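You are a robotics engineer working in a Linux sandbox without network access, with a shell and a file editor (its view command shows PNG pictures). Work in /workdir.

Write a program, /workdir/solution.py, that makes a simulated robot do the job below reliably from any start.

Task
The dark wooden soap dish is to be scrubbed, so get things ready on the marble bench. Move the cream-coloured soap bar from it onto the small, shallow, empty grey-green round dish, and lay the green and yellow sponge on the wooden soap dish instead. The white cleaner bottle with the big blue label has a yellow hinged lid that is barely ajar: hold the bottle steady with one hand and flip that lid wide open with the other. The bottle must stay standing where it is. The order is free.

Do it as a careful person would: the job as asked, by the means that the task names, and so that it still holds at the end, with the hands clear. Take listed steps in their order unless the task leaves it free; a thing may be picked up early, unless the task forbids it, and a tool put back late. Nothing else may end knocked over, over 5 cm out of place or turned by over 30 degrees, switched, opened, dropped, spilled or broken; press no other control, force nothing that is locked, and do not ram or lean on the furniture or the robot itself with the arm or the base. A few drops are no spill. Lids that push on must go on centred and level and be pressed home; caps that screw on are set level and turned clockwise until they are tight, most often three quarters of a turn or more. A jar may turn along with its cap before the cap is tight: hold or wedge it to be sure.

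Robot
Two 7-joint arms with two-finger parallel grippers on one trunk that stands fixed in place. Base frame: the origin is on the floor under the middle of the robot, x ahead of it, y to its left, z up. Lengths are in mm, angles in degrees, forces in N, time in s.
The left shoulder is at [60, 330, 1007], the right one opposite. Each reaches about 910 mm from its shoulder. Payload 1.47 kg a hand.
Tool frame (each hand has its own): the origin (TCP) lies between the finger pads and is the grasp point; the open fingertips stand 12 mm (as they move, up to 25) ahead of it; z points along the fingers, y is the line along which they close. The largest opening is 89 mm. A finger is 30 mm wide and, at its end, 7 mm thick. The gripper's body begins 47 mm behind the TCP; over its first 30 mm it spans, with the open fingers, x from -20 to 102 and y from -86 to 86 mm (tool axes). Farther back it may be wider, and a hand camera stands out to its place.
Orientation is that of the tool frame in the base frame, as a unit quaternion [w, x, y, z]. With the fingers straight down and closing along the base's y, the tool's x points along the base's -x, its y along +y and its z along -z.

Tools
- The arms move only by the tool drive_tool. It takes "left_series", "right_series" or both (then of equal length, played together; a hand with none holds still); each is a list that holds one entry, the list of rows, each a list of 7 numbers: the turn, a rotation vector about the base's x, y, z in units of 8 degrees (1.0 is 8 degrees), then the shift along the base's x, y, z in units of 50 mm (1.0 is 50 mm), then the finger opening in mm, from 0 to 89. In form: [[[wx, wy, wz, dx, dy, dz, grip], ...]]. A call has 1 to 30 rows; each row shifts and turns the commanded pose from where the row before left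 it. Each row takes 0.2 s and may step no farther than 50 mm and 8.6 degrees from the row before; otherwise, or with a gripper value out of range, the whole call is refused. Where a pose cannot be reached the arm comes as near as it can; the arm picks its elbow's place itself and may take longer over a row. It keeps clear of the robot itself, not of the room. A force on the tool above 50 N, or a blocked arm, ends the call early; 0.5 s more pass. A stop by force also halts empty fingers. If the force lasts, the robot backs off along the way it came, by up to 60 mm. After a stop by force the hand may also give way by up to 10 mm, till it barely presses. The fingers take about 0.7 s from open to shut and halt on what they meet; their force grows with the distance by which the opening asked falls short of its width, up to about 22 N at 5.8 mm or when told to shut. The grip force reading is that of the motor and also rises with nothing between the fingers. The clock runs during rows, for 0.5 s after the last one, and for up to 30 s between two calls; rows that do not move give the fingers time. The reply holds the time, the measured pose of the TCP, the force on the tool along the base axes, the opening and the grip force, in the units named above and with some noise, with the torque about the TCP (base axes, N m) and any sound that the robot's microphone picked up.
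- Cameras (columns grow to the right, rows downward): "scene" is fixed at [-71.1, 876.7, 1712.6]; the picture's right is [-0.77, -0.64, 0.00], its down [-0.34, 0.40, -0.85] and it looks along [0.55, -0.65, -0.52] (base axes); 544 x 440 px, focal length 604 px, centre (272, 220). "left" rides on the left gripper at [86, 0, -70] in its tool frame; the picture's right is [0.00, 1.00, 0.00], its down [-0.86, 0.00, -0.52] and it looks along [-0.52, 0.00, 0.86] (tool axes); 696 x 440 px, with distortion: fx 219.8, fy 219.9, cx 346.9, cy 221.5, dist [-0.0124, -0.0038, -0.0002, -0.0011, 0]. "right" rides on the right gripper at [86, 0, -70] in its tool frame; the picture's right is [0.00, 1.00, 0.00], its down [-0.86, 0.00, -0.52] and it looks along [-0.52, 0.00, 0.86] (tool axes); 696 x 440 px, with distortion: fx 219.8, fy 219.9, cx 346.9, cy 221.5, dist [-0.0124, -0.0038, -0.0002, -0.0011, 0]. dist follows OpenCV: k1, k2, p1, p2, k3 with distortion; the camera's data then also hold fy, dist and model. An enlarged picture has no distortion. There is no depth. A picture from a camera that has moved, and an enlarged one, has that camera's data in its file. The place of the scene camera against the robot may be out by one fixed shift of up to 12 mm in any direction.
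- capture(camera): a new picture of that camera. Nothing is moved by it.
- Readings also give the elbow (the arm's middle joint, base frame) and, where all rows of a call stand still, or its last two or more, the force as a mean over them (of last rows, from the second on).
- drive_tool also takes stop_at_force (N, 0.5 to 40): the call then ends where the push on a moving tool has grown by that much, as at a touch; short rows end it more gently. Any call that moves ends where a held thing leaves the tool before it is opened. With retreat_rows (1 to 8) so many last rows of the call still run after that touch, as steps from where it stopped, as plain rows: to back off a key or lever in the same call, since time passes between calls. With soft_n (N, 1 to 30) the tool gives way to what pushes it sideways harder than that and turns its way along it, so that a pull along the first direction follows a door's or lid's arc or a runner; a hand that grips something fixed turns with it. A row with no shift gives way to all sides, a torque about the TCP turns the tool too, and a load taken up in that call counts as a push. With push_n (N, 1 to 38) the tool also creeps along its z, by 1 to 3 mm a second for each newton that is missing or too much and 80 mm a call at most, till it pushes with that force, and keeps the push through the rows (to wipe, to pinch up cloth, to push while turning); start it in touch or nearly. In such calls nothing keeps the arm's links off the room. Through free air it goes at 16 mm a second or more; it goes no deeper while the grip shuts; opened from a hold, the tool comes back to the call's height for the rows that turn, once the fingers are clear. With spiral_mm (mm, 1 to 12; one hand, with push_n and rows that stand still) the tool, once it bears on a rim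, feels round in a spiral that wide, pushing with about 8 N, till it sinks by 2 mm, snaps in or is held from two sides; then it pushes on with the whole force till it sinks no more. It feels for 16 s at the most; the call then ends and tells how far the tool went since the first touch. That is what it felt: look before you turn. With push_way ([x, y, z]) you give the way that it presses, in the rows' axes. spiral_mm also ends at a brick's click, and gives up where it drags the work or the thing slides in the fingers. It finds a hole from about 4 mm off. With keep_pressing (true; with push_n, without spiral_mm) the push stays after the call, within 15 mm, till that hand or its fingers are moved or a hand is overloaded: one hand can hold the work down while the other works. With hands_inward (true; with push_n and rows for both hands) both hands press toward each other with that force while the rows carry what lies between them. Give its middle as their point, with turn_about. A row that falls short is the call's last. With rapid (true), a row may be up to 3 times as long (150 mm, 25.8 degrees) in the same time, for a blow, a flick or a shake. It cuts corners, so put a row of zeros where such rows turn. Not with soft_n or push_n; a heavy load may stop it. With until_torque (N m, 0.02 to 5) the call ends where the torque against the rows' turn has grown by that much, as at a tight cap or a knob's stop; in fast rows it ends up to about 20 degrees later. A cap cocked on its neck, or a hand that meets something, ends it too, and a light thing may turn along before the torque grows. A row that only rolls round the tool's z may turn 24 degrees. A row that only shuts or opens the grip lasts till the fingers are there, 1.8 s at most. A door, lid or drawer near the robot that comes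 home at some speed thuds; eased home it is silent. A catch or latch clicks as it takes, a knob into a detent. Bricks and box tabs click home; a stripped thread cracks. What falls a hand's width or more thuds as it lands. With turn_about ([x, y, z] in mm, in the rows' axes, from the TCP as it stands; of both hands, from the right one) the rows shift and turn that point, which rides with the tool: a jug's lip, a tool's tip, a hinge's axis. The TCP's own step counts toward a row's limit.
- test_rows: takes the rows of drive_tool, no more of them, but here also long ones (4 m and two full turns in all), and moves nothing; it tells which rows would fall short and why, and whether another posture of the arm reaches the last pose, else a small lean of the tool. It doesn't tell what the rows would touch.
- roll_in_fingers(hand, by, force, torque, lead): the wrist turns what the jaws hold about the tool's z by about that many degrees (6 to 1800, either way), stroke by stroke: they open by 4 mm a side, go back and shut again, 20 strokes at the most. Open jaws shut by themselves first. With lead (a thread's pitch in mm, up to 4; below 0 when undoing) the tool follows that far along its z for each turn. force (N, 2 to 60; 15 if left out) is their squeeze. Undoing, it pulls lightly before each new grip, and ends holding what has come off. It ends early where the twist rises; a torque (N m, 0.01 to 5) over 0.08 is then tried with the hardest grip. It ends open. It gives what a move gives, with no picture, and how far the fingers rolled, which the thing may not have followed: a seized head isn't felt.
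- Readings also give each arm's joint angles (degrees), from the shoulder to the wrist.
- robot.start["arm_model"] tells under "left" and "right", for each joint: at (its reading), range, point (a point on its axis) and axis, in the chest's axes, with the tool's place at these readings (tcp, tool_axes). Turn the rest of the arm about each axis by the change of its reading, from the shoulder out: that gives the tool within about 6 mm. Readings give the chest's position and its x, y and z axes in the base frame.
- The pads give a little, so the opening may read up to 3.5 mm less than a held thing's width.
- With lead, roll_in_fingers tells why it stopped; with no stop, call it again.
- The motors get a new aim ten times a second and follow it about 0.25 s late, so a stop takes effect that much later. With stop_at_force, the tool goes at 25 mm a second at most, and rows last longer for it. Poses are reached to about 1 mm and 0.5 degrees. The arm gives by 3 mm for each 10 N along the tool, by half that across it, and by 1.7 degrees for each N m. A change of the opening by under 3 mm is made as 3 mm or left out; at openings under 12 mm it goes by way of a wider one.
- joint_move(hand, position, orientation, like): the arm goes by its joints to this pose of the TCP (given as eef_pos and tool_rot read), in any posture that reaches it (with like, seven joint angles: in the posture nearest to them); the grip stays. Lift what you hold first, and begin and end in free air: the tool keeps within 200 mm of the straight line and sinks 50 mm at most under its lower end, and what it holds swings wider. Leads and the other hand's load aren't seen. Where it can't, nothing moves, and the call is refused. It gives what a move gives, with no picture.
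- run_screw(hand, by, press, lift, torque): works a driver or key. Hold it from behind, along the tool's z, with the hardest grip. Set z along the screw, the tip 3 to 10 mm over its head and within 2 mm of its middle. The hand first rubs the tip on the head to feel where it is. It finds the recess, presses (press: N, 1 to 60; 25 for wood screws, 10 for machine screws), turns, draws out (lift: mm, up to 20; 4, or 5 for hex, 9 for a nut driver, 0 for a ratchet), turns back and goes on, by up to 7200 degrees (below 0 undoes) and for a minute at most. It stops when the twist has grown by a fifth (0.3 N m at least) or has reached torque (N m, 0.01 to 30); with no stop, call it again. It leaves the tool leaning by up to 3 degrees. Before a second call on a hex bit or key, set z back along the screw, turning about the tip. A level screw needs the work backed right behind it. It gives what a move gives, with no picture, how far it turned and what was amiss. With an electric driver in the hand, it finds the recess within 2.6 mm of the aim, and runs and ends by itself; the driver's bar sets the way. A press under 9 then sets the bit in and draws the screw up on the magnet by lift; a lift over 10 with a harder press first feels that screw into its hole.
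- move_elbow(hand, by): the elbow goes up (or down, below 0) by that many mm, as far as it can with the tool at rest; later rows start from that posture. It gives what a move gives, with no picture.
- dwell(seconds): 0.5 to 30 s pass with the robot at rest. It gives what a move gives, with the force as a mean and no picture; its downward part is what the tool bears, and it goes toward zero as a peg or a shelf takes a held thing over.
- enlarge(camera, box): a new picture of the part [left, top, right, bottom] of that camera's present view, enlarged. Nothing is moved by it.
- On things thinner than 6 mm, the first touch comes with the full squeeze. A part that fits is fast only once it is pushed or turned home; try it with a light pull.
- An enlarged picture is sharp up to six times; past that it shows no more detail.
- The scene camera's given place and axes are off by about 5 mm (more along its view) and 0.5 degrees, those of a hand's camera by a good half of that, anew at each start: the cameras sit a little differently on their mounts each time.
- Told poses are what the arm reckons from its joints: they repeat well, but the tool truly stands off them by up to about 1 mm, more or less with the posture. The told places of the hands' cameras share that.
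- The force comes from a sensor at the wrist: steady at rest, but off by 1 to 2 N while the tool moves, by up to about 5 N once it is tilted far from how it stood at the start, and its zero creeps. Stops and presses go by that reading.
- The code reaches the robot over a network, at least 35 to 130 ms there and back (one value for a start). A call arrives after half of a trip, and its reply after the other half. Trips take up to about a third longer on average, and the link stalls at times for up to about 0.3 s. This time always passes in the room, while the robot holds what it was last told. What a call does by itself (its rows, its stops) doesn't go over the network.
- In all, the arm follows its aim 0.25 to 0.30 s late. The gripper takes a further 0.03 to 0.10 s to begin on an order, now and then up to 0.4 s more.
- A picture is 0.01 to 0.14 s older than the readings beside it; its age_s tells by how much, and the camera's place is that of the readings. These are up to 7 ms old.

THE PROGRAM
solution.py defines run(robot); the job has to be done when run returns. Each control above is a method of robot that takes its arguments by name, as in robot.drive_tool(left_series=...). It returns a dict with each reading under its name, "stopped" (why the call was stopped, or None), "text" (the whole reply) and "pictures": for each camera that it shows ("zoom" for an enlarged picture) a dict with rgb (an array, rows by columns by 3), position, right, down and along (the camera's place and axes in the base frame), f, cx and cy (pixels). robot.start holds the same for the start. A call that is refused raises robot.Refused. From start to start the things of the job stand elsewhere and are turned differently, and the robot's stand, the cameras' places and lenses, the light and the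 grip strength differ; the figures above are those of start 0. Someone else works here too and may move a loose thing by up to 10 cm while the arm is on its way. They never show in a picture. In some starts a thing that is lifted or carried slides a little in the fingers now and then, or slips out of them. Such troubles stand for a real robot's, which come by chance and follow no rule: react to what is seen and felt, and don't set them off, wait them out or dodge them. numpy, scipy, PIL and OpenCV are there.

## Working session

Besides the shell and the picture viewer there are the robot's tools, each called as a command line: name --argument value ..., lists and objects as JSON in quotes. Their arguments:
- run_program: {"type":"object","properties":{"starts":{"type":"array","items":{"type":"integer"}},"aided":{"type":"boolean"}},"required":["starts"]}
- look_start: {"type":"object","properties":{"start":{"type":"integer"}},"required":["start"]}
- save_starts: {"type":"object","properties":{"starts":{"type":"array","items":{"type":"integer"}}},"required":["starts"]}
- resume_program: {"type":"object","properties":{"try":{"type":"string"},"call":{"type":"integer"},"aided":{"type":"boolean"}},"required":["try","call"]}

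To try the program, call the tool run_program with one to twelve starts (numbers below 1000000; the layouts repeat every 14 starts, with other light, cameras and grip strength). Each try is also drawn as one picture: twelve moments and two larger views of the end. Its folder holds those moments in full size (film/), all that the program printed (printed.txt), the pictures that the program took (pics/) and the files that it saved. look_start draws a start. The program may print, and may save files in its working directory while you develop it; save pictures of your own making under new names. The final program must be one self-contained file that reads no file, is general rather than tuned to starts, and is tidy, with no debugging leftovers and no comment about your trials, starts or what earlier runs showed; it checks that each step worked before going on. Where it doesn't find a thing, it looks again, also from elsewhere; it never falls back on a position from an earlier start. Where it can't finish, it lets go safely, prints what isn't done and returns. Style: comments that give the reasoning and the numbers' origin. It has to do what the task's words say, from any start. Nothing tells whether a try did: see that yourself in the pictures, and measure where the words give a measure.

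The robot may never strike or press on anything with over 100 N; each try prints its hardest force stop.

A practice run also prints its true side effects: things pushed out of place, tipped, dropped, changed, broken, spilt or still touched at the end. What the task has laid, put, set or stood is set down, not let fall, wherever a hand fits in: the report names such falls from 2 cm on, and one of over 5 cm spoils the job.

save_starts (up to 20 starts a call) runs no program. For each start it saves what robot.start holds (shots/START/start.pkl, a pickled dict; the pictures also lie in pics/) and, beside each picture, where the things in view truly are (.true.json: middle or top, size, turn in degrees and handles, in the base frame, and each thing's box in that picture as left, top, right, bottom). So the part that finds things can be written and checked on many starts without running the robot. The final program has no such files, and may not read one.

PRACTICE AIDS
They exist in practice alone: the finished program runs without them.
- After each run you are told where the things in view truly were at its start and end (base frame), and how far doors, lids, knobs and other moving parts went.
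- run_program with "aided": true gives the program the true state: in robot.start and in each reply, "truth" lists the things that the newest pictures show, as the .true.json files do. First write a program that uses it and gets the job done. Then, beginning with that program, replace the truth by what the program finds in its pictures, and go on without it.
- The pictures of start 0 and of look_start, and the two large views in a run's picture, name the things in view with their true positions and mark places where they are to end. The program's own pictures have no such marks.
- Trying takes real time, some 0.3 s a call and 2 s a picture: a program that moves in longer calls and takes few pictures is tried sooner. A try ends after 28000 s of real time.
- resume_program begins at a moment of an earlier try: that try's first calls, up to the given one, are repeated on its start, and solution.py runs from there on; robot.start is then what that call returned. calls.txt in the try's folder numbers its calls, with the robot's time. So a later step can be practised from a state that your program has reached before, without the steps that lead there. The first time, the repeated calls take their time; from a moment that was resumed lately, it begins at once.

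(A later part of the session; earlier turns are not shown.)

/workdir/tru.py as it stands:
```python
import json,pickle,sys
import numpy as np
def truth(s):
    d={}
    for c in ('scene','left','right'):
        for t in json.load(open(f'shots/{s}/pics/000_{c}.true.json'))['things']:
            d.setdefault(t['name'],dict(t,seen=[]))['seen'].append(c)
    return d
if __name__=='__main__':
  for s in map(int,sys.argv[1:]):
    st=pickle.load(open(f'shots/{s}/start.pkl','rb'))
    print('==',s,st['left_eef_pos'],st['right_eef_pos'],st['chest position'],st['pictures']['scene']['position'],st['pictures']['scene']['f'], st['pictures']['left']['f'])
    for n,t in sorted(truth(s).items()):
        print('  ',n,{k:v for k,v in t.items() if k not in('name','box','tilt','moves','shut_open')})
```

View /tmp/m_scene0.png

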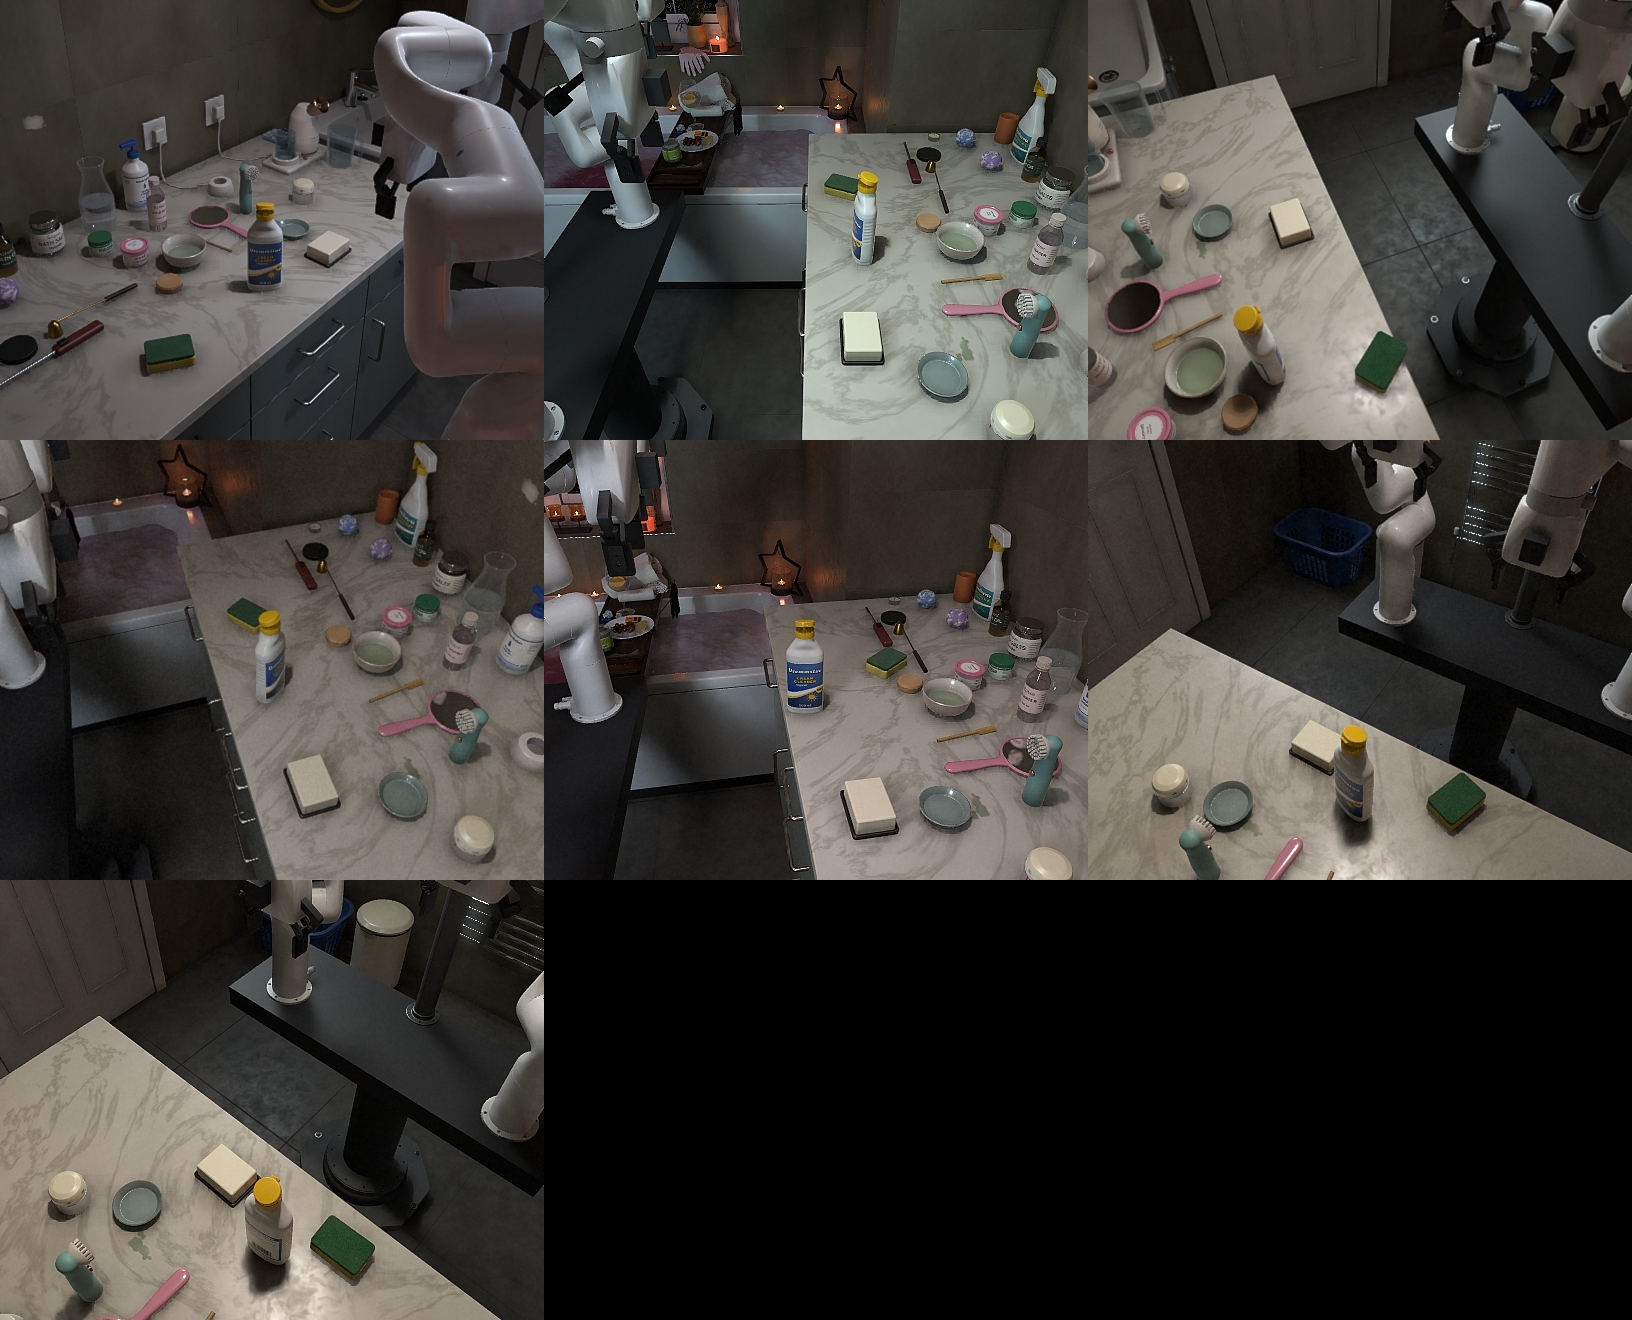

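View /tmp/m_scene1.png

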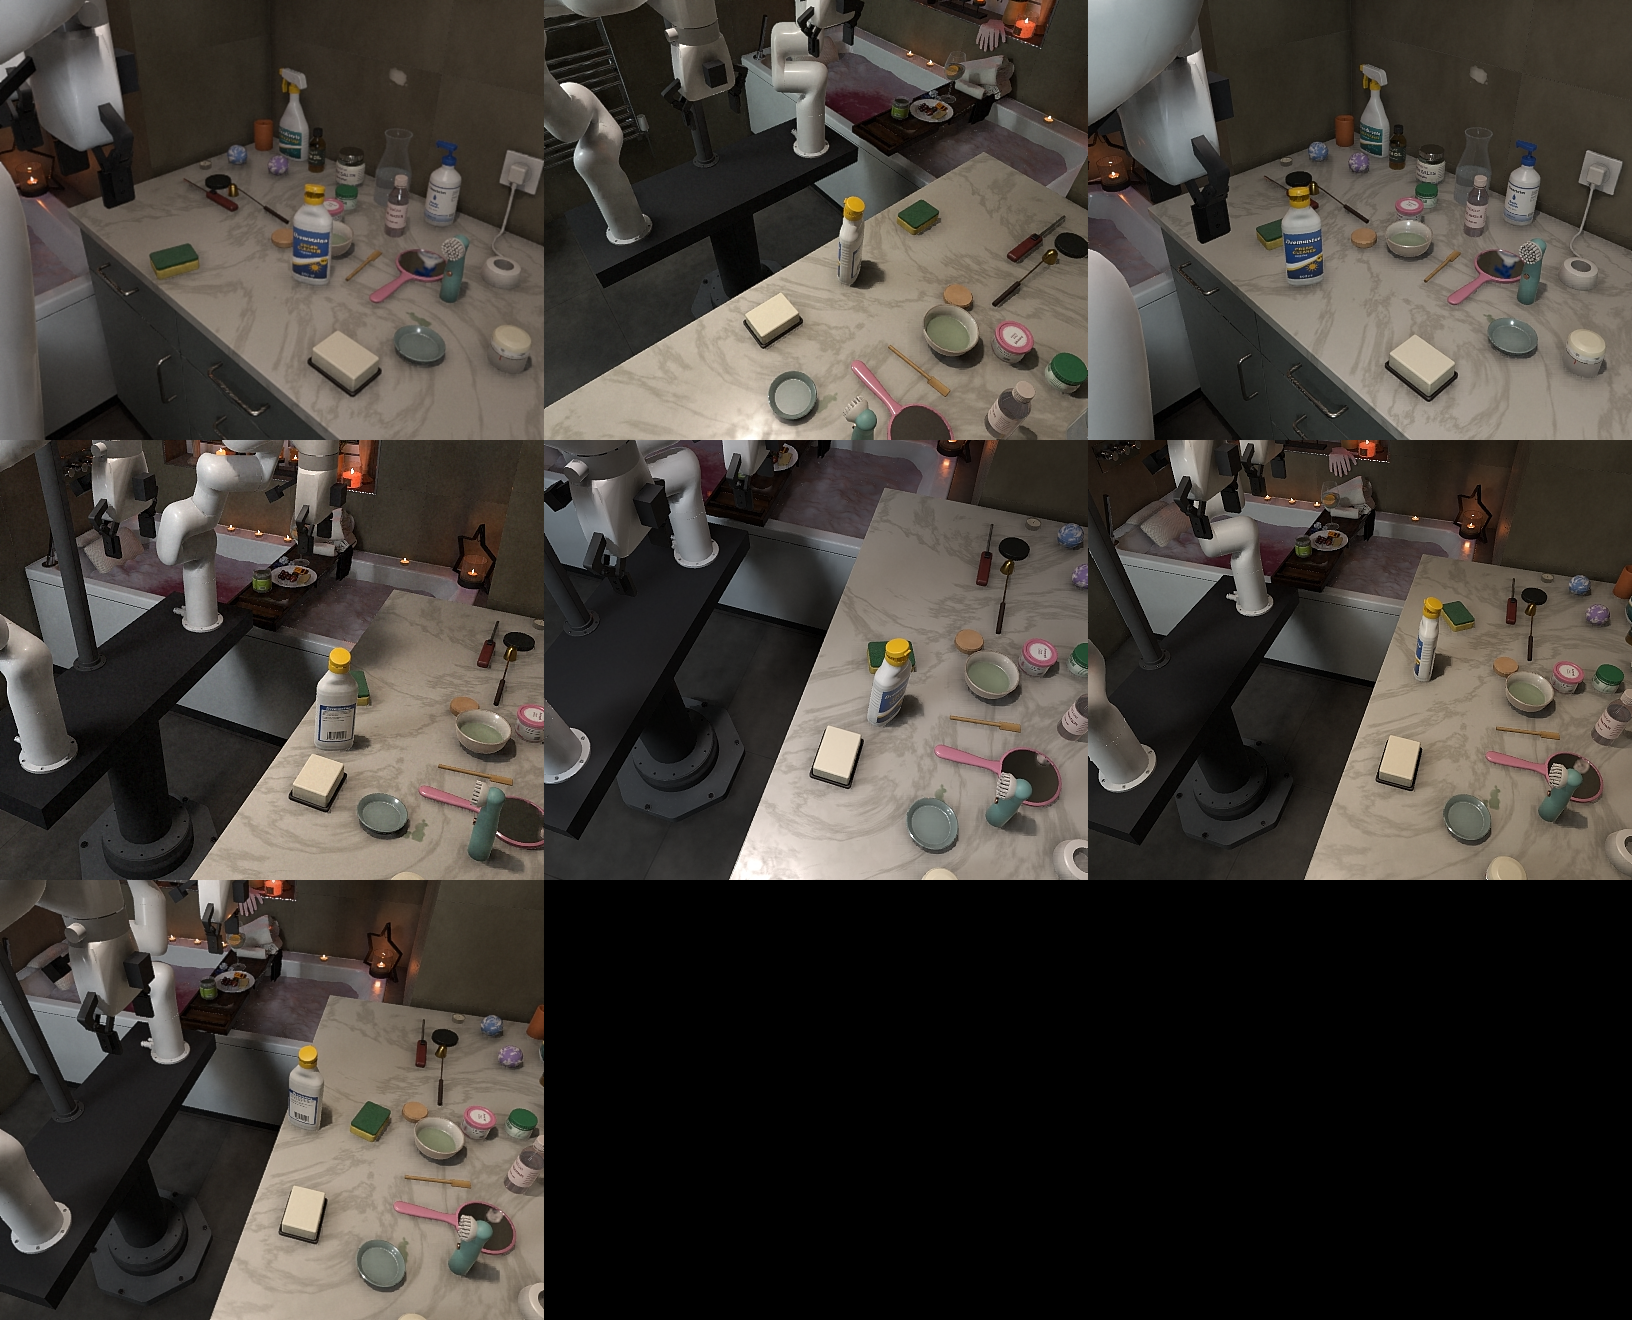

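save_starts --starts '[14,15,16,17,18,19,20,21,22,23,24,25,26,27,1400,1401,50002,700003]'

```text
shots/14: start.pkl, pics/000_scene.true.json, pics/000_right.true.json, pics/000_left.true.json
shots/15: start.pkl, pics/000_scene.true.json, pics/000_right.true.json, pics/000_left.true.json
shots/16: start.pkl, pics/000_scene.true.json, pics/000_right.true.json, pics/000_left.true.json
shots/17: start.pkl, pics/000_scene.true.json, pics/000_right.true.json, pics/000_left.true.json
shots/18: start.pkl, pics/000_scene.true.json, pics/000_right.true.json, pics/000_left.true.json
shots/19: start.pkl, pics/000_scene.true.json, pics/000_right.true.json, pics/000_left.true.json
shots/20: start.pkl, pics/000_scene.true.json, pics/000_right.true.json, pics/000_left.true.json
shots/21: start.pkl, pics/000_scene.true.json, pics/000_right.true.json, pics/000_left.true.json
shots/22: start.pkl, pics/000_scene.true.json, pics/000_right.true.json, pics/000_left.true.json
shots/23: start.pkl, pics/000_scene.true.json, pics/000_right.true.json, pics/000_left.true.json
shots/24: start.pkl, pics/000_scene.true.json, pics/000_right.true.json, pics/000_left.true.json
shots/25: start.pkl, pics/000_scene.true.json, pics/000_right.true.json, pics/000_left.true.json
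shots/26: start.pkl, pics/000_scene.true.json, pics/000_right.true.json, pics/000_left.true.json
shots/27: start.pkl, pics/000_scene.true.json, pics/000_right.true.json, pics/000_left.true.json
shots/1400: start.pkl, pics/000_scene.true.json, pics/000_right.true.json, pics/000_left.true.json
shots/1401: start.pkl, pics/000_scene.true.json, pics/000_right.true.json, pics/000_left.true.json
shots/50002: start.pkl, pics/000_scene.true.json, pics/000_right.true.json, pics/000_left.true.json
shots/700003: start.pkl, pics/000_scene.true.json, pics/000_right.true.json, pics/000_left.true.json
```

```bash
cd /workdir; python3 - <<'E'
import pickle,numpy as np
from tru import truth
for s in [0,14,1400,1,15,1401,2,16,3,17,700003,8,22,50002,5,19]:
    st=pickle.load(open(f'shots/{s}/start.pkl','rb'));t=truth(s)
    print(s,s%14,st['left_eef_pos'],st['left_joint angles'],st['right_joint angles'],st['pictures']['scene']['position'],[ (t[n]['centre'],t[n].get('yaw')) for n in ('cream cleaner','sponge','soap dish','trinket dish')])
E
```

```text
0 0 [306.2, 94.0, 1249.0] [44.4, -15.7, -0.5, 85.2, -0.1, 110.5, -136.1] [38.1, -12.2, 2.9, 71.6, 0.7, 120.6, -138.7] [ -71.1  876.7 1712.6] [([665.0, 6.0, 943.0], -136.0), ([652.0, 312.0, 856.0], None), ([630.0, -200.0, 845.0], 0.0), ([760.0, -220.0, 850.0], 0.0)]
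14 0 [287.1, 142.7, 1288.9] [48.7, -18.7, -5.8, 79.5, -2.1, 119.1, -137.9] [77.1, -26.5, -30.7, 88.1, -14.4, 114.3, -136.9] [ 528.8  553.9 1787.1] [([665.0, 6.0, 943.0], -136.0), ([652.0, 312.0, 856.0], None), ([630.0, -200.0, 845.0], 0.0), ([760.0, -220.0, 850.0], 0.0)]
1400 0 [294.5, 125.9, 1295.5] [42.5, -14.5, -1.0, 74.4, -0.3, 120.1, -138.6] [49.6, -11.4, -12.9, 83.0, -2.6, 108.0, -143.9] [ 230.8  686.4 1570.7] [([665.0, 6.0, 943.0], -136.0), ([652.0, 312.0, 856.0], None), ([630.0, -200.0, 845.0], 0.0), ([760.0, -220.0, 850.0], 0.0)]
1 1 [295.3, 125.2, 1307.3] [38.5, -12.3, 1.8, 69.8, 0.5, 122.5, -139.5] [78.0, -24.3, -31.9, 88.1, -13.6, 112.3, -136.8] [ 585.8 -731.4 1570.8] [([702.0, 47.0, 943.0], -85.0), ([671.0, 310.0, 856.0], None), ([680.0, -200.0, 845.0], 0.0), ([817.0, -279.0, 850.0], -10.0)]
15 1 [287.2, 142.9, 1279.6] [41.6, -19.9, -1.3, 82.5, -0.5, 117.3, -139.8] [73.8, -19.9, -30.6, 80.7, -11.2, 116.1, -140.1] [ 604.2  535.4 1808.1] [([702.0, 47.0, 943.0], -85.0), ([671.0, 310.0, 856.0], None), ([680.0, -200.0, 845.0], 0.0), ([817.0, -279.0, 850.0], -10.0)]
1401 1 [370.8, 126.6, 1197.6] [45.0, -15.4, -9.1, 94.2, -2.5, 101.1, -144.3] [47.2, -11.9, -2.6, 75.9, -0.6, 115.9, -135.7] [ 964.7 -913.3 1812.9] [([702.0, 47.0, 943.0], -85.0), ([671.0, 310.0, 856.0], None), ([680.0, -200.0, 845.0], 0.0), ([817.0, -279.0, 850.0], -10.0)]
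2 2 [291.3, 132.8, 1298.9] [45.3, -15.3, -3.3, 74.4, -1.0, 120.8, -138.5] [40.0, -6.0, 5.0, 67.6, 0.6, 118.4, -134.8] [ 705.8  491.9 1735.7] [([759.0, 141.0, 943.0], -74.0), ([564.0, 215.0, 856.0], None), ([630.0, -150.0, 845.0], 0.0), ([790.0, -220.0, 850.0], 61.0)]
16 2 [346.3, 182.4, 1197.8] [73.0, -29.5, -28.7, 101.1, -14.2, 104.9, -136.1] [32.5, -7.2, 3.9, 82.3, 0.5, 104.9, -143.4] [ 473.6 -503.1 1724.9] [([759.0, 141.0, 943.0], -74.0), ([564.0, 215.0, 856.0], None), ([630.0, -150.0, 845.0], 0.0), ([790.0, -220.0, 850.0], 61.0)]
3 3 [298.4, 116.3, 1274.5] [39.5, -16.2, 1.6, 80.5, 0.5, 115.6, -138.6] [44.6, -18.5, -2.0, 85.3, -0.8, 113.1, -137.7] [ 433.1 -658.3 1685.8] [([626.0, -2.0, 943.0], 42.0), ([641.0, 232.0, 856.0], None), ([630.0, -250.0, 845.0], 0.0), ([782.0, -317.0, 850.0], 29.0)]
17 3 [310.8, 78.6, 1254.6] [40.4, -12.4, 3.7, 80.9, 0.8, 111.4, -135.8] [50.6, -19.9, -7.4, 78.5, -2.9, 121.2, -137.9] [ 253.6  956.5 1711.9] [([626.0, -2.0, 943.0], 42.0), ([641.0, 232.0, 856.0], None), ([630.0, -250.0, 845.0], 0.0), ([782.0, -317.0, 850.0], 29.0)]
700003 3 [359.0, 156.5, 1198.0] [42.6, -20.2, -8.9, 98.3, -3.2, 101.7, -146.4] [69.1, -25.4, -26.4, 85.0, -12.4, 117.4, -140.8] [ 512.7 -678.5 1667.6] [([626.0, -2.0, 943.0], 42.0), ([641.0, 232.0, 856.0], None), ([630.0, -250.0, 845.0], 0.0), ([782.0, -317.0, 850.0], 29.0)]
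8 8 [350.3, 175.6, 1247.4] [40.2, -18.3, -8.4, 87.6, -2.8, 110.6, -148.8] [61.1, -18.1, -21.5, 95.3, -6.6, 101.6, -140.8] [1084.6 -419.3 1645.6] [([625.0, 16.0, 943.0], -58.0), ([605.0, 267.0, 856.0], None), ([630.0, -200.0, 845.0], 0.0), ([786.0, -260.0, 850.0], 41.0)]
22 8 [359.6, 154.7, 1250.6] [70.9, -17.2, -29.0, 83.3, -8.9, 111.7, -140.5] [65.9, -19.8, -25.1, 90.2, -8.7, 107.7, -140.6] [1008.3  349.9 1742.4] [([625.0, 16.0, 943.0], -58.0), ([605.0, 267.0, 856.0], None), ([630.0, -200.0, 845.0], 0.0), ([786.0, -260.0, 850.0], 41.0)]
50002 8 [302.3, 106.2, 1295.5] [40.3, -11.1, 1.8, 71.3, 0.4, 119.8, -137.7] [49.1, -21.0, -6.1, 83.8, -2.5, 117.1, -137.7] [1120.2 -520.1 1493.3] [([625.0, 16.0, 943.0], -58.0), ([605.0, 267.0, 856.0], None), ([630.0, -200.0, 845.0], 0.0), ([786.0, -260.0, 850.0], 41.0)]
5 5 [386.7, 60.6, 1198.1] [32.2, -5.2, 6.7, 84.2, 0.6, 101.0, -141.0] [83.5, -30.8, -31.5, 84.7, -18.2, 120.9, -133.9] [1078.4  162.9 1689.4] [([695.0, -80.0, 943.0], 71.0), ([598.0, 82.0, 856.0], None), ([630.0, -200.0, 845.0], 0.0), ([819.0, -274.0, 850.0], 119.0)]
19 5 [379.8, 95.6, 1198.1] [39.9, -10.5, -3.1, 89.6, -0.6, 100.8, -143.2] [70.9, -29.0, -26.1, 86.6, -14.3, 119.0, -139.4] [ 617.1  474.2 1661.1] [([695.0, -80.0, 943.0], 71.0), ([598.0, 82.0, 856.0], None), ([630.0, -200.0, 845.0], 0.0), ([819.0, -274.0, 850.0], 119.0)]
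```

```bash
cd /workdir; mkdir -p dev; cat > solution.py <<'E'
import numpy as np, time, pickle
from scipy.spatial.transform import Rotation as Rot
def quat(R):
    x,y,z,w=Rot.from_matrix(R).as_quat(); return [w,x,y,z]
def frame(z,xh):
    z=np.array(z,float);z/=np.linalg.norm(z);x=np.array(xh,float);x-=z*(x@z);x/=np.linalg.norm(x);return np.c_[x,np.cross(z,x),z]
def proj(p,X):
    d=np.array(X)-p['position'];return p['cx']+p['f']*(d@p['right'])/(d@p['along']),p['cy']+p['f']*(d@p['down'])/(d@p['along'])
def run(robot):
    s=robot.start
    print([m for m in dir(robot) if not m.startswith('_')])
    def zoom(cam,pic,X,h):
        u,v=proj(pic,X); r=robot.enlarge(camera=cam,box=[int(u-h),int(v-h),int(u+h),int(v+h)])
        z=r['pictures']['zoom']; print(r['text'],{k:(v.shape if k=='rgb' else v) for k,v in z.items()}); return r
    zoom('scene',s['pictures']['scene'],[665,6,1040],40)
    zoom('scene',s['pictures']['scene'],[690,-200,860],50)
    # right hand looks along the hinge axis
    z=np.array([.72,.69,0]);R=frame(z,[0,0,1])
    r=robot.drive_tool(right_series=[[[0,0,0,0,0,0,0]]*5]);print(r['text'],list(r['pictures']))
    r=robot.joint_move(hand='right',position=list(np.array([667,4,1000])-110*z),orientation=quat(frame([.72,.69,0],[0,0,1])));print(r['text'])
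    r=robot.capture(camera='right');print(r['text'])
    zoom('right',r['pictures']['right'],[667,4,1045],50)
    r=robot.capture(camera='left')
    r=robot.capture(camera='scene')
    for g in (20,40,60,89):
        r=robot.drive_tool(right_series=[[[0,0,0,0,0,0,g]]]);print(r['text'],list(r['pictures']))
    print(robot.test_rows(right_series=[[[0,0,0,10,0,0,89]]]))
E
```

```text
(no output)
```

run_program --starts '[0]' --aided true

```text
start 0: the program ran to its end; ended at 11 s after 13 calls; force stops 0; side effects: none; picture: runs/003_start0/film.png
truly, at the start (base frame, mm): soap bar middle [630.0, -200.0, 862.0], turned 0.0 degrees; trinket dish middle [760.0, -220.0, 850.0], turned 0.0 degrees; sponge middle [652.0, 312.0, 856.0]; soap dish middle [630.0, -200.0, 845.0], turned 0.0 degrees; cream cleaner middle [665.0, 6.0, 943.0], turned -136.0 degrees; cream cleaner flip lid middle [667.0, 4.0, 1057.0], turned to 20.0 degrees (shut 0.0, open 150.0)
truly, at the end (base frame, mm): soap bar middle [630.0, -200.0, 862.0], turned 0.0 degrees; trinket dish middle [760.0, -220.0, 850.0], turned 0.0 degrees; sponge middle [652.0, 312.0, 856.0]; soap dish middle [630.0, -200.0, 845.0], turned 0.0 degrees; cream cleaner middle [665.0, 6.0, 943.0], turned -136.0 degrees; cream cleaner flip lid middle [667.0, 4.0, 1057.0], turned to 20.0 degrees (shut 0.0, open 150.0); top middle drawer middle [720.0, -36.0, 708.0], slid to 0.0 (shut 0.0, open 380.0); mask spatula middle [890.0, -35.0, 844.0], turned 8.0 degrees; mask bowl middle [880.0, 60.0, 865.0], turned 0.0 degrees; face sponge middle [830.0, 155.0, 850.0]; brush button middle [912.0, -220.0, 909.0], slid to -0.0 (shut 0.0, open 2.0); cleansing brush middle [923.0, -220.0, 916.0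], turned 0.0 degrees; hand mirror middle [920.0, -125.0, 846.0], turned 0.0 degrees; dial middle [850.0, -380.0, 888.0], turned to 0.0 degrees (shut 0.0, open 355.0); kitchen timer middle [850.0, -380.0, 857.0], turned -90.0 degrees
truly, parts that move: cream cleaner flip lid turns from 0 (shut) to 150 (open) degrees: 20 at the start, 20 to 20 on the way, 20 at the end; top middle drawer slides from 0 (shut) to 380 (open) mm: 0 at the start, 0 to 0 on the way, 0 at the end; brush button slides from 0 (shut) to 2 (open) mm: -0 at the start, -0 to -0 on the way, -0 at the end; dial turns from 0 (shut) to 355 (open) degrees: 0 at the start, 0 to 0 on the way, 0 at the end
degrees; no clear posture reaches the last pose from here)', 'truth': [{'name': 'soap bar', 'centre': [630.0, -200.0, 862.0], 'size': [68.0, 93.0, 34.0], 'yaw': 0.0, 'tilt': 0, 'foot_top_z': [845.0, 879.0]}, {'name': 'trinket dish', 'centre': [760.0, -220.0, 850.0], 'size': [90.0, 88.0, 20.0], 'yaw': 0.0, 'tilt': 0, 'foot_top_z': [840.0, 860.0]}, {'name': 'sponge', 'centre': [652.0, 312.0, 856.0], 'corners': [[652.0, 366.0, 843.0], [602.0, 291.0, 843.0], [652.0, 258.0, 857.0], [702.0, 333.0, 869.0]], 'top_z': 872.0}, {'name': 'soap dish', 'centre': [630.0, -200.0, 845.0], 'size': [80.0, 105.0, 10.0], 'yaw': 0.0, 'tilt': 0, 'foot_top_z': [840.0, 850.0]}, {'name': 'cream cleaner', 'centre': [665.0, 6.0, 943.0], 'size': [80.0, 46.0, 205.0], 'yaw': -136.0, 'tilt': 0, 'foot_top_z': [840.0, 1045.0]}, {'name': 'cream cleaner flip lid', 'centre': [667.0, 4.0, 1057.0], 'handles': [[652.0, 20.0, 1061.0]], 'moves': 'turns', 'axis': [0.72, 0.69, 0.0], 'pivot': [679.0, -8.0, 1047.0], 'now': 20.0, 'shut_open': [0.0, 150.0]}, {'name': 'top middle drawer', 'centre': [720.0, -36.0, 708.0], 'handles': [[505.0, -36.0, 738.0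]], 'moves': 'slides', 'axis': [-1.0, 0.0, 0.0], 'now': 0.0, 'shut_open': [0.0, 380.0]}, {'name': 'mask spatula', 'centre': [890.0, -35.0, 844.0], 'size': [139.0, 18.0, 8.0], 'yaw': 8.0, 'tilt': 0, 'foot_top_z': [840.0, 848.0]}, {'name': 'mask bowl', 'centre': [880.0, 60.0, 865.0], 'size': [110.0, 107.0, 49.0], 'yaw': 0.0, 'tilt': 0, 'foot_top_z': [840.0, 889.0]}, {'name': 'face sponge', 'centre': [830.0, 155.0, 850.0], 'corners': [[816.0, 182.0, 850.0], [803.0, 141.0, 850.0], [844.0, 128.0, 850.0], [857.0, 169.0, 850.0]], 'top_z': 860.0}, {'name': 'brush button', 'centre': [912.0, -220.0, 909.0], 'handles': [[909.0, -220.0, 909.0]], 'moves': 'slides', 'axis': [1.0, 0.0, 0.0], 'now': -0.0, 'shut_open': [0.0, 2.0]}, {'name': 'cleansing brush', 'centre': [923.0, -220.0, 916.0], 'size': [49.0, 42.0, 152.0], 'yaw': 0.0, 'tilt': 0, 'foot_top_z': [840.0, 992.0]}, {'name': 'hand mirror', 'centre': [920.0, -125.0, 846.0], 'size': [235.0, 115.0, 12.0], 'yaw': 0.0, 'tilt': 0, 'foot_top_z': [840.0, 852.0], 'handles': [[849.0, -125.0, 846.0]]}, {'name': 'dial', 'centre': [850.0, -380.0, 888.0], 'moves': 'turns', 'axis': [0.0, 0.0, -1.0], 'pivot': [850.0, -380.0, 879.0], 'now': 0.0, 'shut_open': [0.0, 355.0]}, {'name': 'kitchen timer', 'centre': [850.0, -380.0, 857.0], 'size': [62.0, 62.0, 34.0], 'yaw': -90.0, 'tilt': 0, 'foot_top_z': [840.0, 874.0]}], 'pictures': {}}
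```

```bash
cd /workdir; ls -R runs/003_start0 | head -70; cut -c1-500 runs/003_start0/printed.txt | grep -v -E '^(chest|left_)' | head -120; cat runs/003_start0/calls.txt | cut -c1-200
```

```text
runs/003_start0:
calls.txt
film
film.png
pics
printed.txt
solution.py

runs/003_start0/film:
00_0s.png
01_0s.png
02_6s.png
03_6s.png
04_6s.png
05_6s.png
06_7s.png
07_7s.png
08_7s.png
09_7s.png
10_11s.png
11_11s.png

runs/003_start0/pics:
000_left.json
000_left.png
000_right.json
000_right.png
000_scene.json
000_scene.png
001_zoom.json
001_zoom.png
002_zoom.json
002_zoom.png
006_right.json
006_right.png
007_zoom.json
007_zoom.png
008_left.json
008_left.png
009_scene.json
009_scene.png
['Refused', 'start']
5.50 times; it has an f, cx and cy of its own {'position': array([ -71.1,  876.7, 1712.6]), 'right': array([-0.7665, -0.6423,  0.    ]), 'down': array([-0.3368,  0.4019, -0.8515]), 'along': array([ 0.5469, -0.6526, -0.5244]), 'f': 3324.4, 'cx': 288.5, 'cy': 286.0, 'age_s': 0.091, 'rgb': (440, 544, 3)}
4.40 times; it has an f, cx and cy of its own {'position': array([ -71.1,  876.7, 1712.6]), 'right': array([-0.7665, -0.6423,  0.    ]), 'down': array([-0.3368,  0.4019, -0.8515]), 'along': array([ 0.5469, -0.6526, -0.5244]), 'f': 2659.6, 'cx': 91.6, 'cy': 158.4, 'age_s': 0.108, 'rgb': (440, 544, 3)}
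t: 2.5
right_eef_pos: [298.7, -114.8, 1298.3]
right_tool_rot: [0.0, 0.0, 1.0, 0.0]
right_force: [0.1, 0.0, 0.0]
right_mean force: [0.01, -0.02, 0.0]
right_moment: [0.0, 0.02, 0.0]
right_gripper_width: 0.0
right_grasp_force: 15.9
right_joint angles: [38.1, -12.2, 2.9, 71.6, 0.7, 120.5, -138.7]
right_elbow: [50.0, -334.0, 1304.0]
right joints allow a turn about the tool's z of: [360.0, -40.0]
t: 6.4
right_eef_pos: [587.8, -72.2, 999.2]
right_tool_rot: [-0.264, 0.655, 0.265, 0.656]
right_force: [0.0, 0.3, 0.0]
right_moment: [0.0, 0.0, -0.02]
right_gripper_width: 0.0
right_grasp_force: 15.9
right_joint angles: [40.2, 5.4, -22.9, 137.5, 148.2, 57.9, -159.6]
right_elbow: [131.1, -297.1, 1293.8]
taken
4.38 times; it has an f, cx and cy of its own {'position': array([ 535.9, -120.6, 1086.5]), 'right': array([ 0.693 , -0.7209,  0.0031]), 'down': array([-0.3699, -0.3592, -0.8569]), 'along': array([ 0.6189,  0.5927, -0.5155]), 'f': 962.9, 'cx': 347.0, 'cy': 539.2, 'age_s': 0.039, 'rgb': (441, 696, 3)}
t: 8.0
right_eef_pos: [587.9, -71.8, 999.9]
right_tool_rot: [-0.263, 0.655, 0.265, 0.657]
right_force: [0.0, 0.3, 0.1]
right_mean force: [-0.05, 0.27, 0.06]
right_moment: [-0.02, 0.02, -0.01]
right_gripper_width: 20.1
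right_grasp_force: 0.1
right_joint angles: [40.2, 5.3, -22.9, 137.4, 148.2, 57.8, -159.6]
right_elbow: [131.1, -297.1, 1293.8]
right joints allow a turn about the tool's z of: [330.0, -10.0]
t: 9.1
right_eef_pos: [587.9, -71.8, 999.9]
right_tool_rot: [-0.263, 0.655, 0.265, 0.657]
right_force: [0.0, 0.3, -0.1]
right_mean force: [-0.06, 0.27, 0.06]
right_moment: [0.01, 0.0, -0.03]
right_gripper_width: 40.1
right_grasp_force: 0.0
right_joint angles: [40.2, 5.3, -22.9, 137.4, 148.2, 57.8, -159.6]
right_elbow: [131.1, -297.1, 1293.8]
right joints allow a turn about the tool's z of: [330.0, -10.0]
t: 10.2
right_eef_pos: [587.9, -71.8, 999.9]
right_tool_rot: [-0.264, 0.655, 0.266, 0.657]
right_force: [-0.1, 0.2, 0.0]
right_mean force: [-0.05, 0.29, 0.03]
right_moment: [-0.01, 0.01, -0.03]
right_gripper_width: 59.8
right_grasp_force: 0.1
right_joint angles: [40.2, 5.3, -22.9, 137.4, 148.2, 57.8, -159.6]
right_elbow: [131.1, -297.1, 1293.8]
right joints allow a turn about the tool's z of: [330.0, -10.0]
t: 11.2
right_eef_pos: [587.9, -71.8, 999.9]
right_tool_rot: [-0.263, 0.655, 0.265, 0.657]
right_force: [0.0, 0.4, 0.0]
right_mean force: [-0.04, 0.3, 0.05]
right_moment: [-0.01, 0.01, -0.03]
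right_gripper_width: 88.7
right_grasp_force: 0.1
right_joint angles: [40.2, 5.3, -22.9, 137.4, 148.2, 57.8, -159.6]
right_elbow: [131.1, -297.1, 1293.8]
right joints allow a turn about the tool's z of: [330.0, -10.0]
{'stopped': None, 'text': 'right hand would fall short: row 1 (row 1: the arm is stretched; short by 165.0 mm and 0.0 degrees; no clear posture reaches the last pose from here)', 'right hand would fall short': 'row 1 (row 1: the arm is stretched; short by 165.0 mm and 0.0 degrees; no clear posture reaches the last pose from here)', 'truth': [{'name': 'soap bar', 'centre': [630.0, -200.0, 862.0], 'size': [68.0, 93.0, 34.0], 'yaw': 0.0, 'tilt': 0, 'foot_top_z': [845.0, 879.0]}, {'name': 'trinket d
1 0.1 s enlarge
2 0.2 s enlarge
3 2.5 s drive_tool
4 6.4 s joint_move
5 6.5 s capture
6 6.7 s enlarge
7 6.8 s capture
8 7.0 s capture
9 8.0 s drive_tool
10 9.1 s drive_tool
11 10.2 s drive_tool
12 11.2 s drive_tool
13 11.4 s test_rows
```

View /workdir/runs/003_start0/film.png

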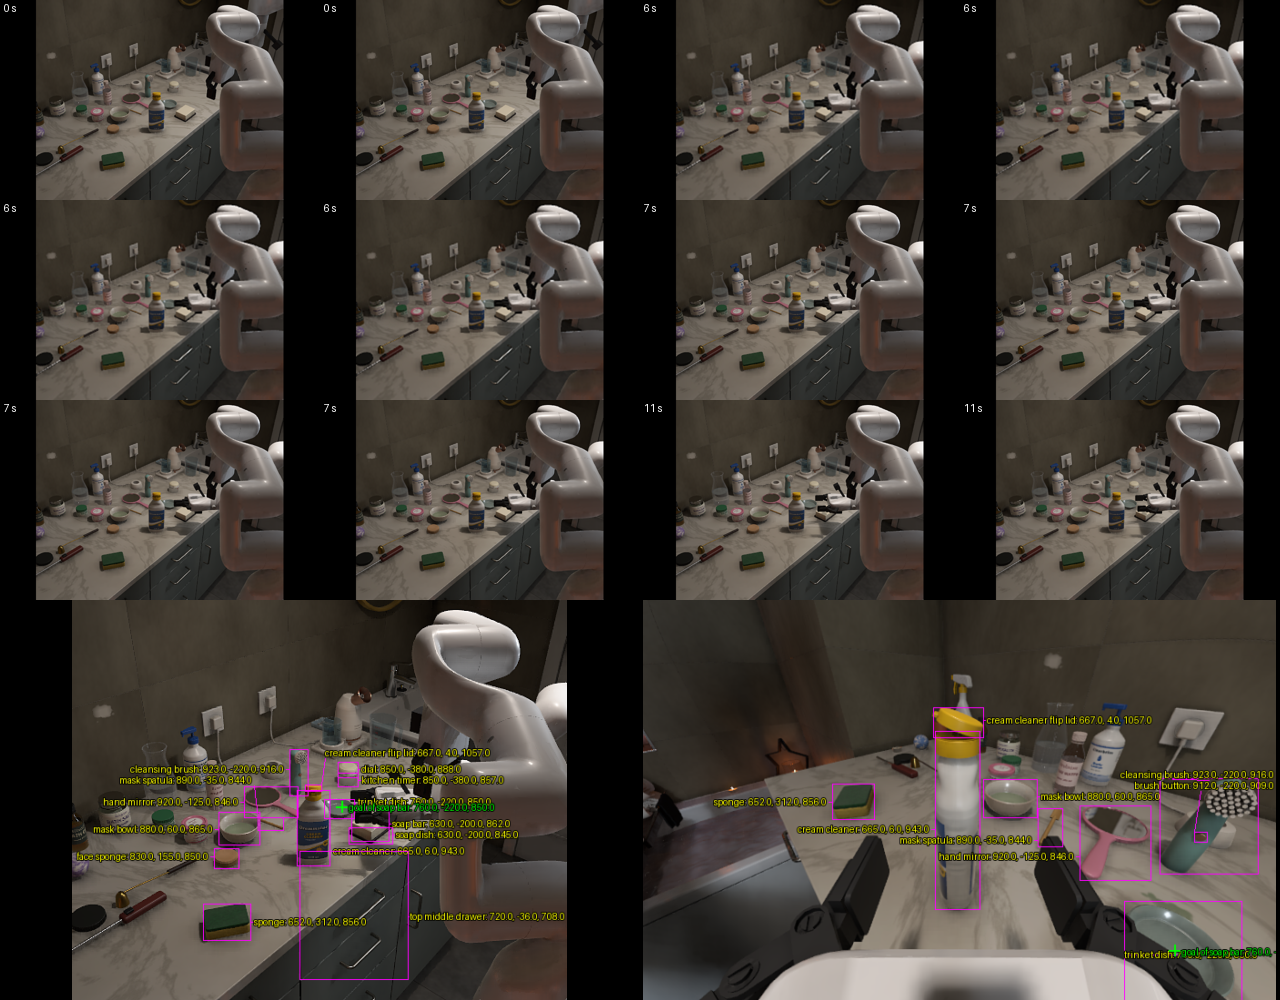

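```bash
cd /workdir; cat > dev/mont.py <<'E'
import sys
from PIL import Image
def mont(files,out,cols=2,scale=1.0):
    ims=[Image.open(f).convert('RGB') if isinstance(f,str) else Image.fromarray(f) for f in files]
    ims=[im.resize((int(im.width*scale),int(im.height*scale)),Image.LANCZOS) for im in ims]
    w=max(i.width for i in ims);h=max(i.height for i in ims)
    M=Image.new('RGB',(w*cols,h*((len(ims)+cols-1)//cols)))
    for i,im in enumerate(ims): M.paste(im,((i%cols)*w,(i//cols)*h))
    M.save(out)
if __name__=='__main__':
    mont(sys.argv[3:],'/tmp/m.png',int(sys.argv[1]),float(sys.argv[2]))
E
P=runs/003_start0/pics; python3 dev/mont.py 2 1 $P/001_zoom.png $P/002_zoom.png $P/006_right.png $P/007_zoom.png $P/008_left.png $P/009_scene.png
```

```text
(no output)
```

View /tmp/m.png

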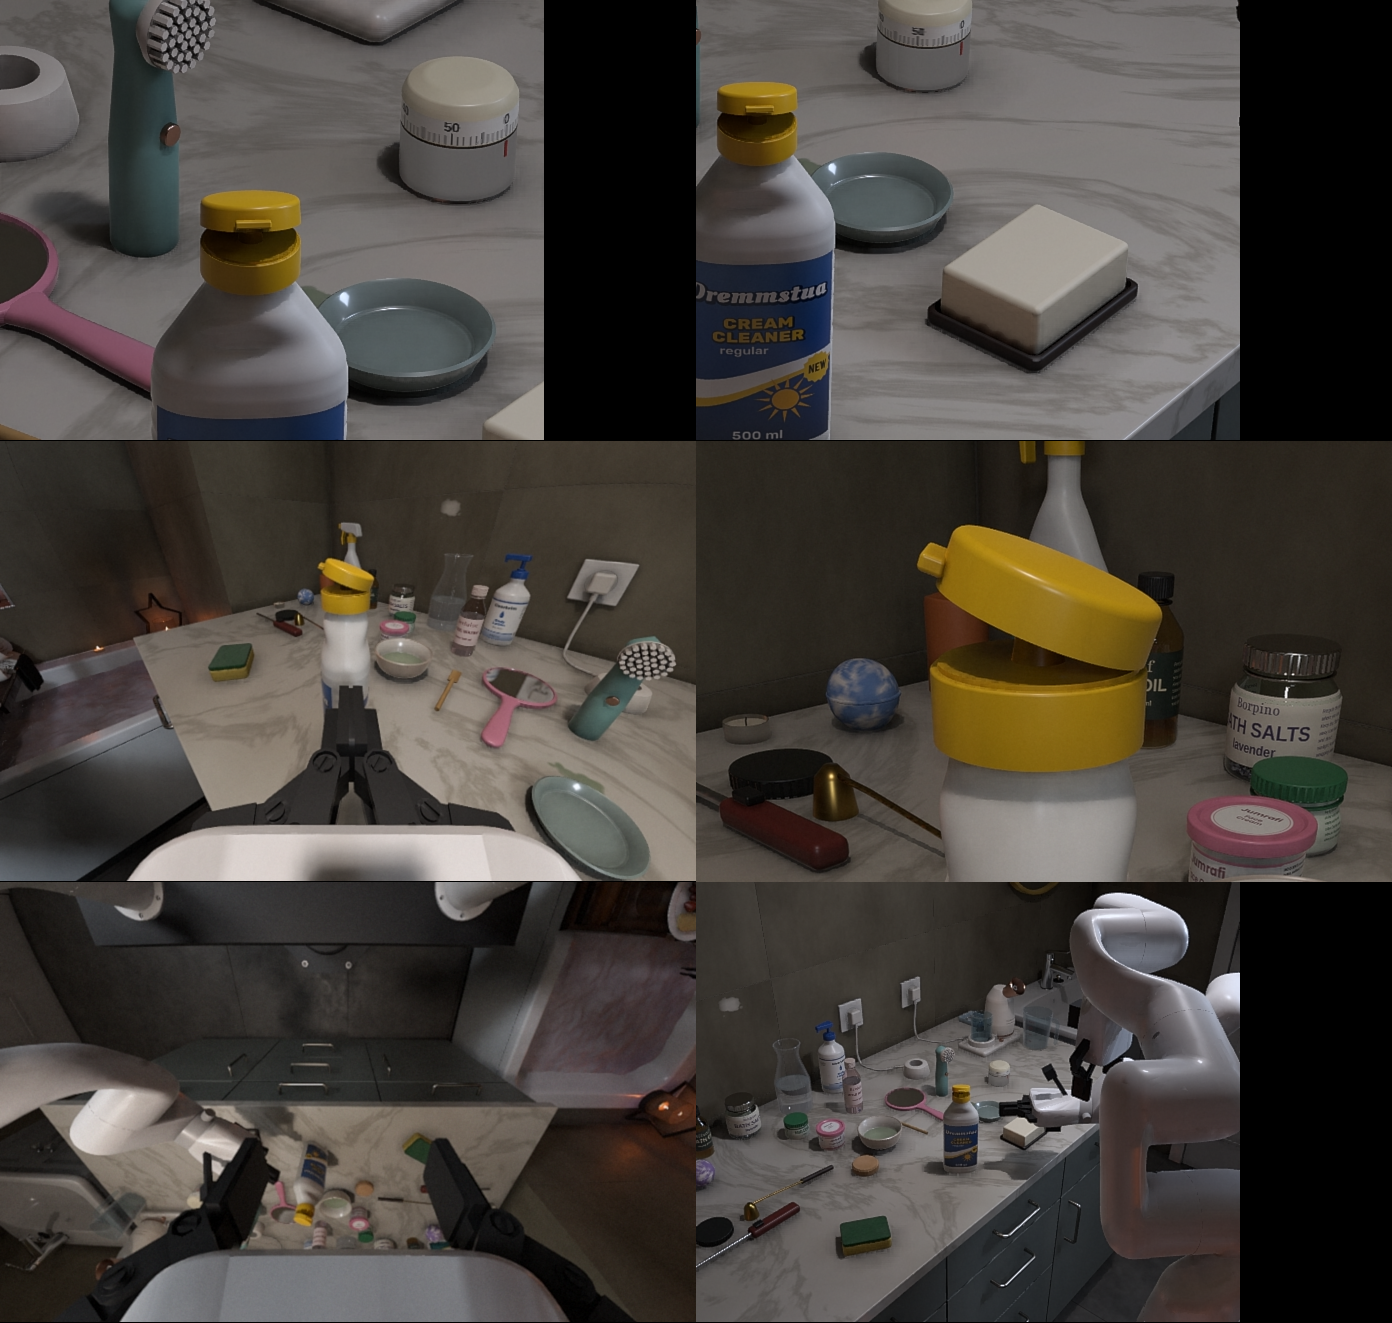

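```bash
cd /workdir; cat > solution.py <<'E'
import numpy as np, time, pickle
from scipy.spatial.transform import Rotation as Rot
def quat(R):
    x,y,z,w=Rot.from_matrix(R).as_quat(); return [w,x,y,z]
def frame(z,xh):
    z=np.array(z,float);z/=np.linalg.norm(z);x=np.array(xh,float);x-=z*(x@z);x/=np.linalg.norm(x);return np.c_[x,np.cross(z,x),z]
def proj(p,X):
    d=np.array(X)-p['position'];return p['cx']+p['f']*(d@p['right'])/(d@p['along']),p['cy']+p['f']*(d@p['down'])/(d@p['along'])
def run(robot):
    out=[]
    def zoom(cam,pic,X,h):
        u,v=proj(pic,X); r=robot.enlarge(camera=cam,box=[int(u-h*1.5),int(v-h),int(u+h*1.5),int(v+h)])
        return r['pictures']['zoom']
    # left camera looks along -y, level
    a=np.radians(31.1)
    Rl=frame([0,-np.cos(a),np.sin(a)],[0,0,1])
    P=np.array([620,-200,1250.])
    r=robot.joint_move(hand='left',position=list(np.array([560,250,1250])-Rl@[86,0,-70]),orientation=quat(Rl),like=[60,0,0,90,0,0,0]);print(r['text'])
    pic=robot.capture(camera='left')['pictures']['left']
    for xh,like in (([0,0,1],[0,-30,0,40,0,-20,0]),([0,1,0],None)):
        R=frame([1,0,0],xh)
        r=robot.joint_move(hand='right',position=list(P),orientation=quat(R),**({'like':like} if like else {}));print(r['text'])
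        for g in (89,60,0):
            r=robot.drive_tool(right_series=[[[0,0,0,0,0,0,g]]])
            out.append((r,zoom('left',pic,P-[80,0,0],62)))
        out.append((r,robot.capture(camera='left')['pictures']['left']))
    pickle.dump(out,open('shape.pkl','wb'))
E
```

```text
(no output)
```

run_program --starts '[0]' --aided true

```text
start 0: the program crashed; ended at 0 s after 1 calls; force stops 0; side effects: none; picture: runs/004_start0/film.png
truly, at the start (base frame, mm): soap bar middle [630.0, -200.0, 862.0], turned 0.0 degrees; trinket dish middle [760.0, -220.0, 850.0], turned 0.0 degrees; sponge middle [652.0, 312.0, 856.0]; soap dish middle [630.0, -200.0, 845.0], turned 0.0 degrees; cream cleaner middle [665.0, 6.0, 943.0], turned -136.0 degrees; cream cleaner flip lid middle [667.0, 4.0, 1057.0], turned to 20.0 degrees (shut 0.0, open 150.0)
truly, at the end (base frame, mm): soap bar middle [630.0, -200.0, 862.0], turned 0.0 degrees; trinket dish middle [760.0, -220.0, 850.0], turned 0.0 degrees; sponge middle [652.0, 312.0, 856.0]; soap dish middle [630.0, -200.0, 845.0], turned 0.0 degrees; cream cleaner middle [665.0, 6.0, 943.0], turned -136.0 degrees; cream cleaner flip lid middle [667.0, 4.0, 1057.0], turned to 20.0 degrees (shut 0.0, open 150.0)
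truly, parts that move: cream cleaner flip lid turns from 0 (shut) to 150 (open) degrees: 20 at the start, 20 to 20 on the way, 20 at the end
Traceback (most recent call last):
  File "solution.py", line 18, in run
    r=robot.joint_move(hand='left',position=list(np.array([560,250,1250])-Rl@[86,0,-70]),orientation=quat(Rl),like=[60,0,0,90,0,0,0]);print(r['text'])
Refused: it found no way there; nothing moved
```

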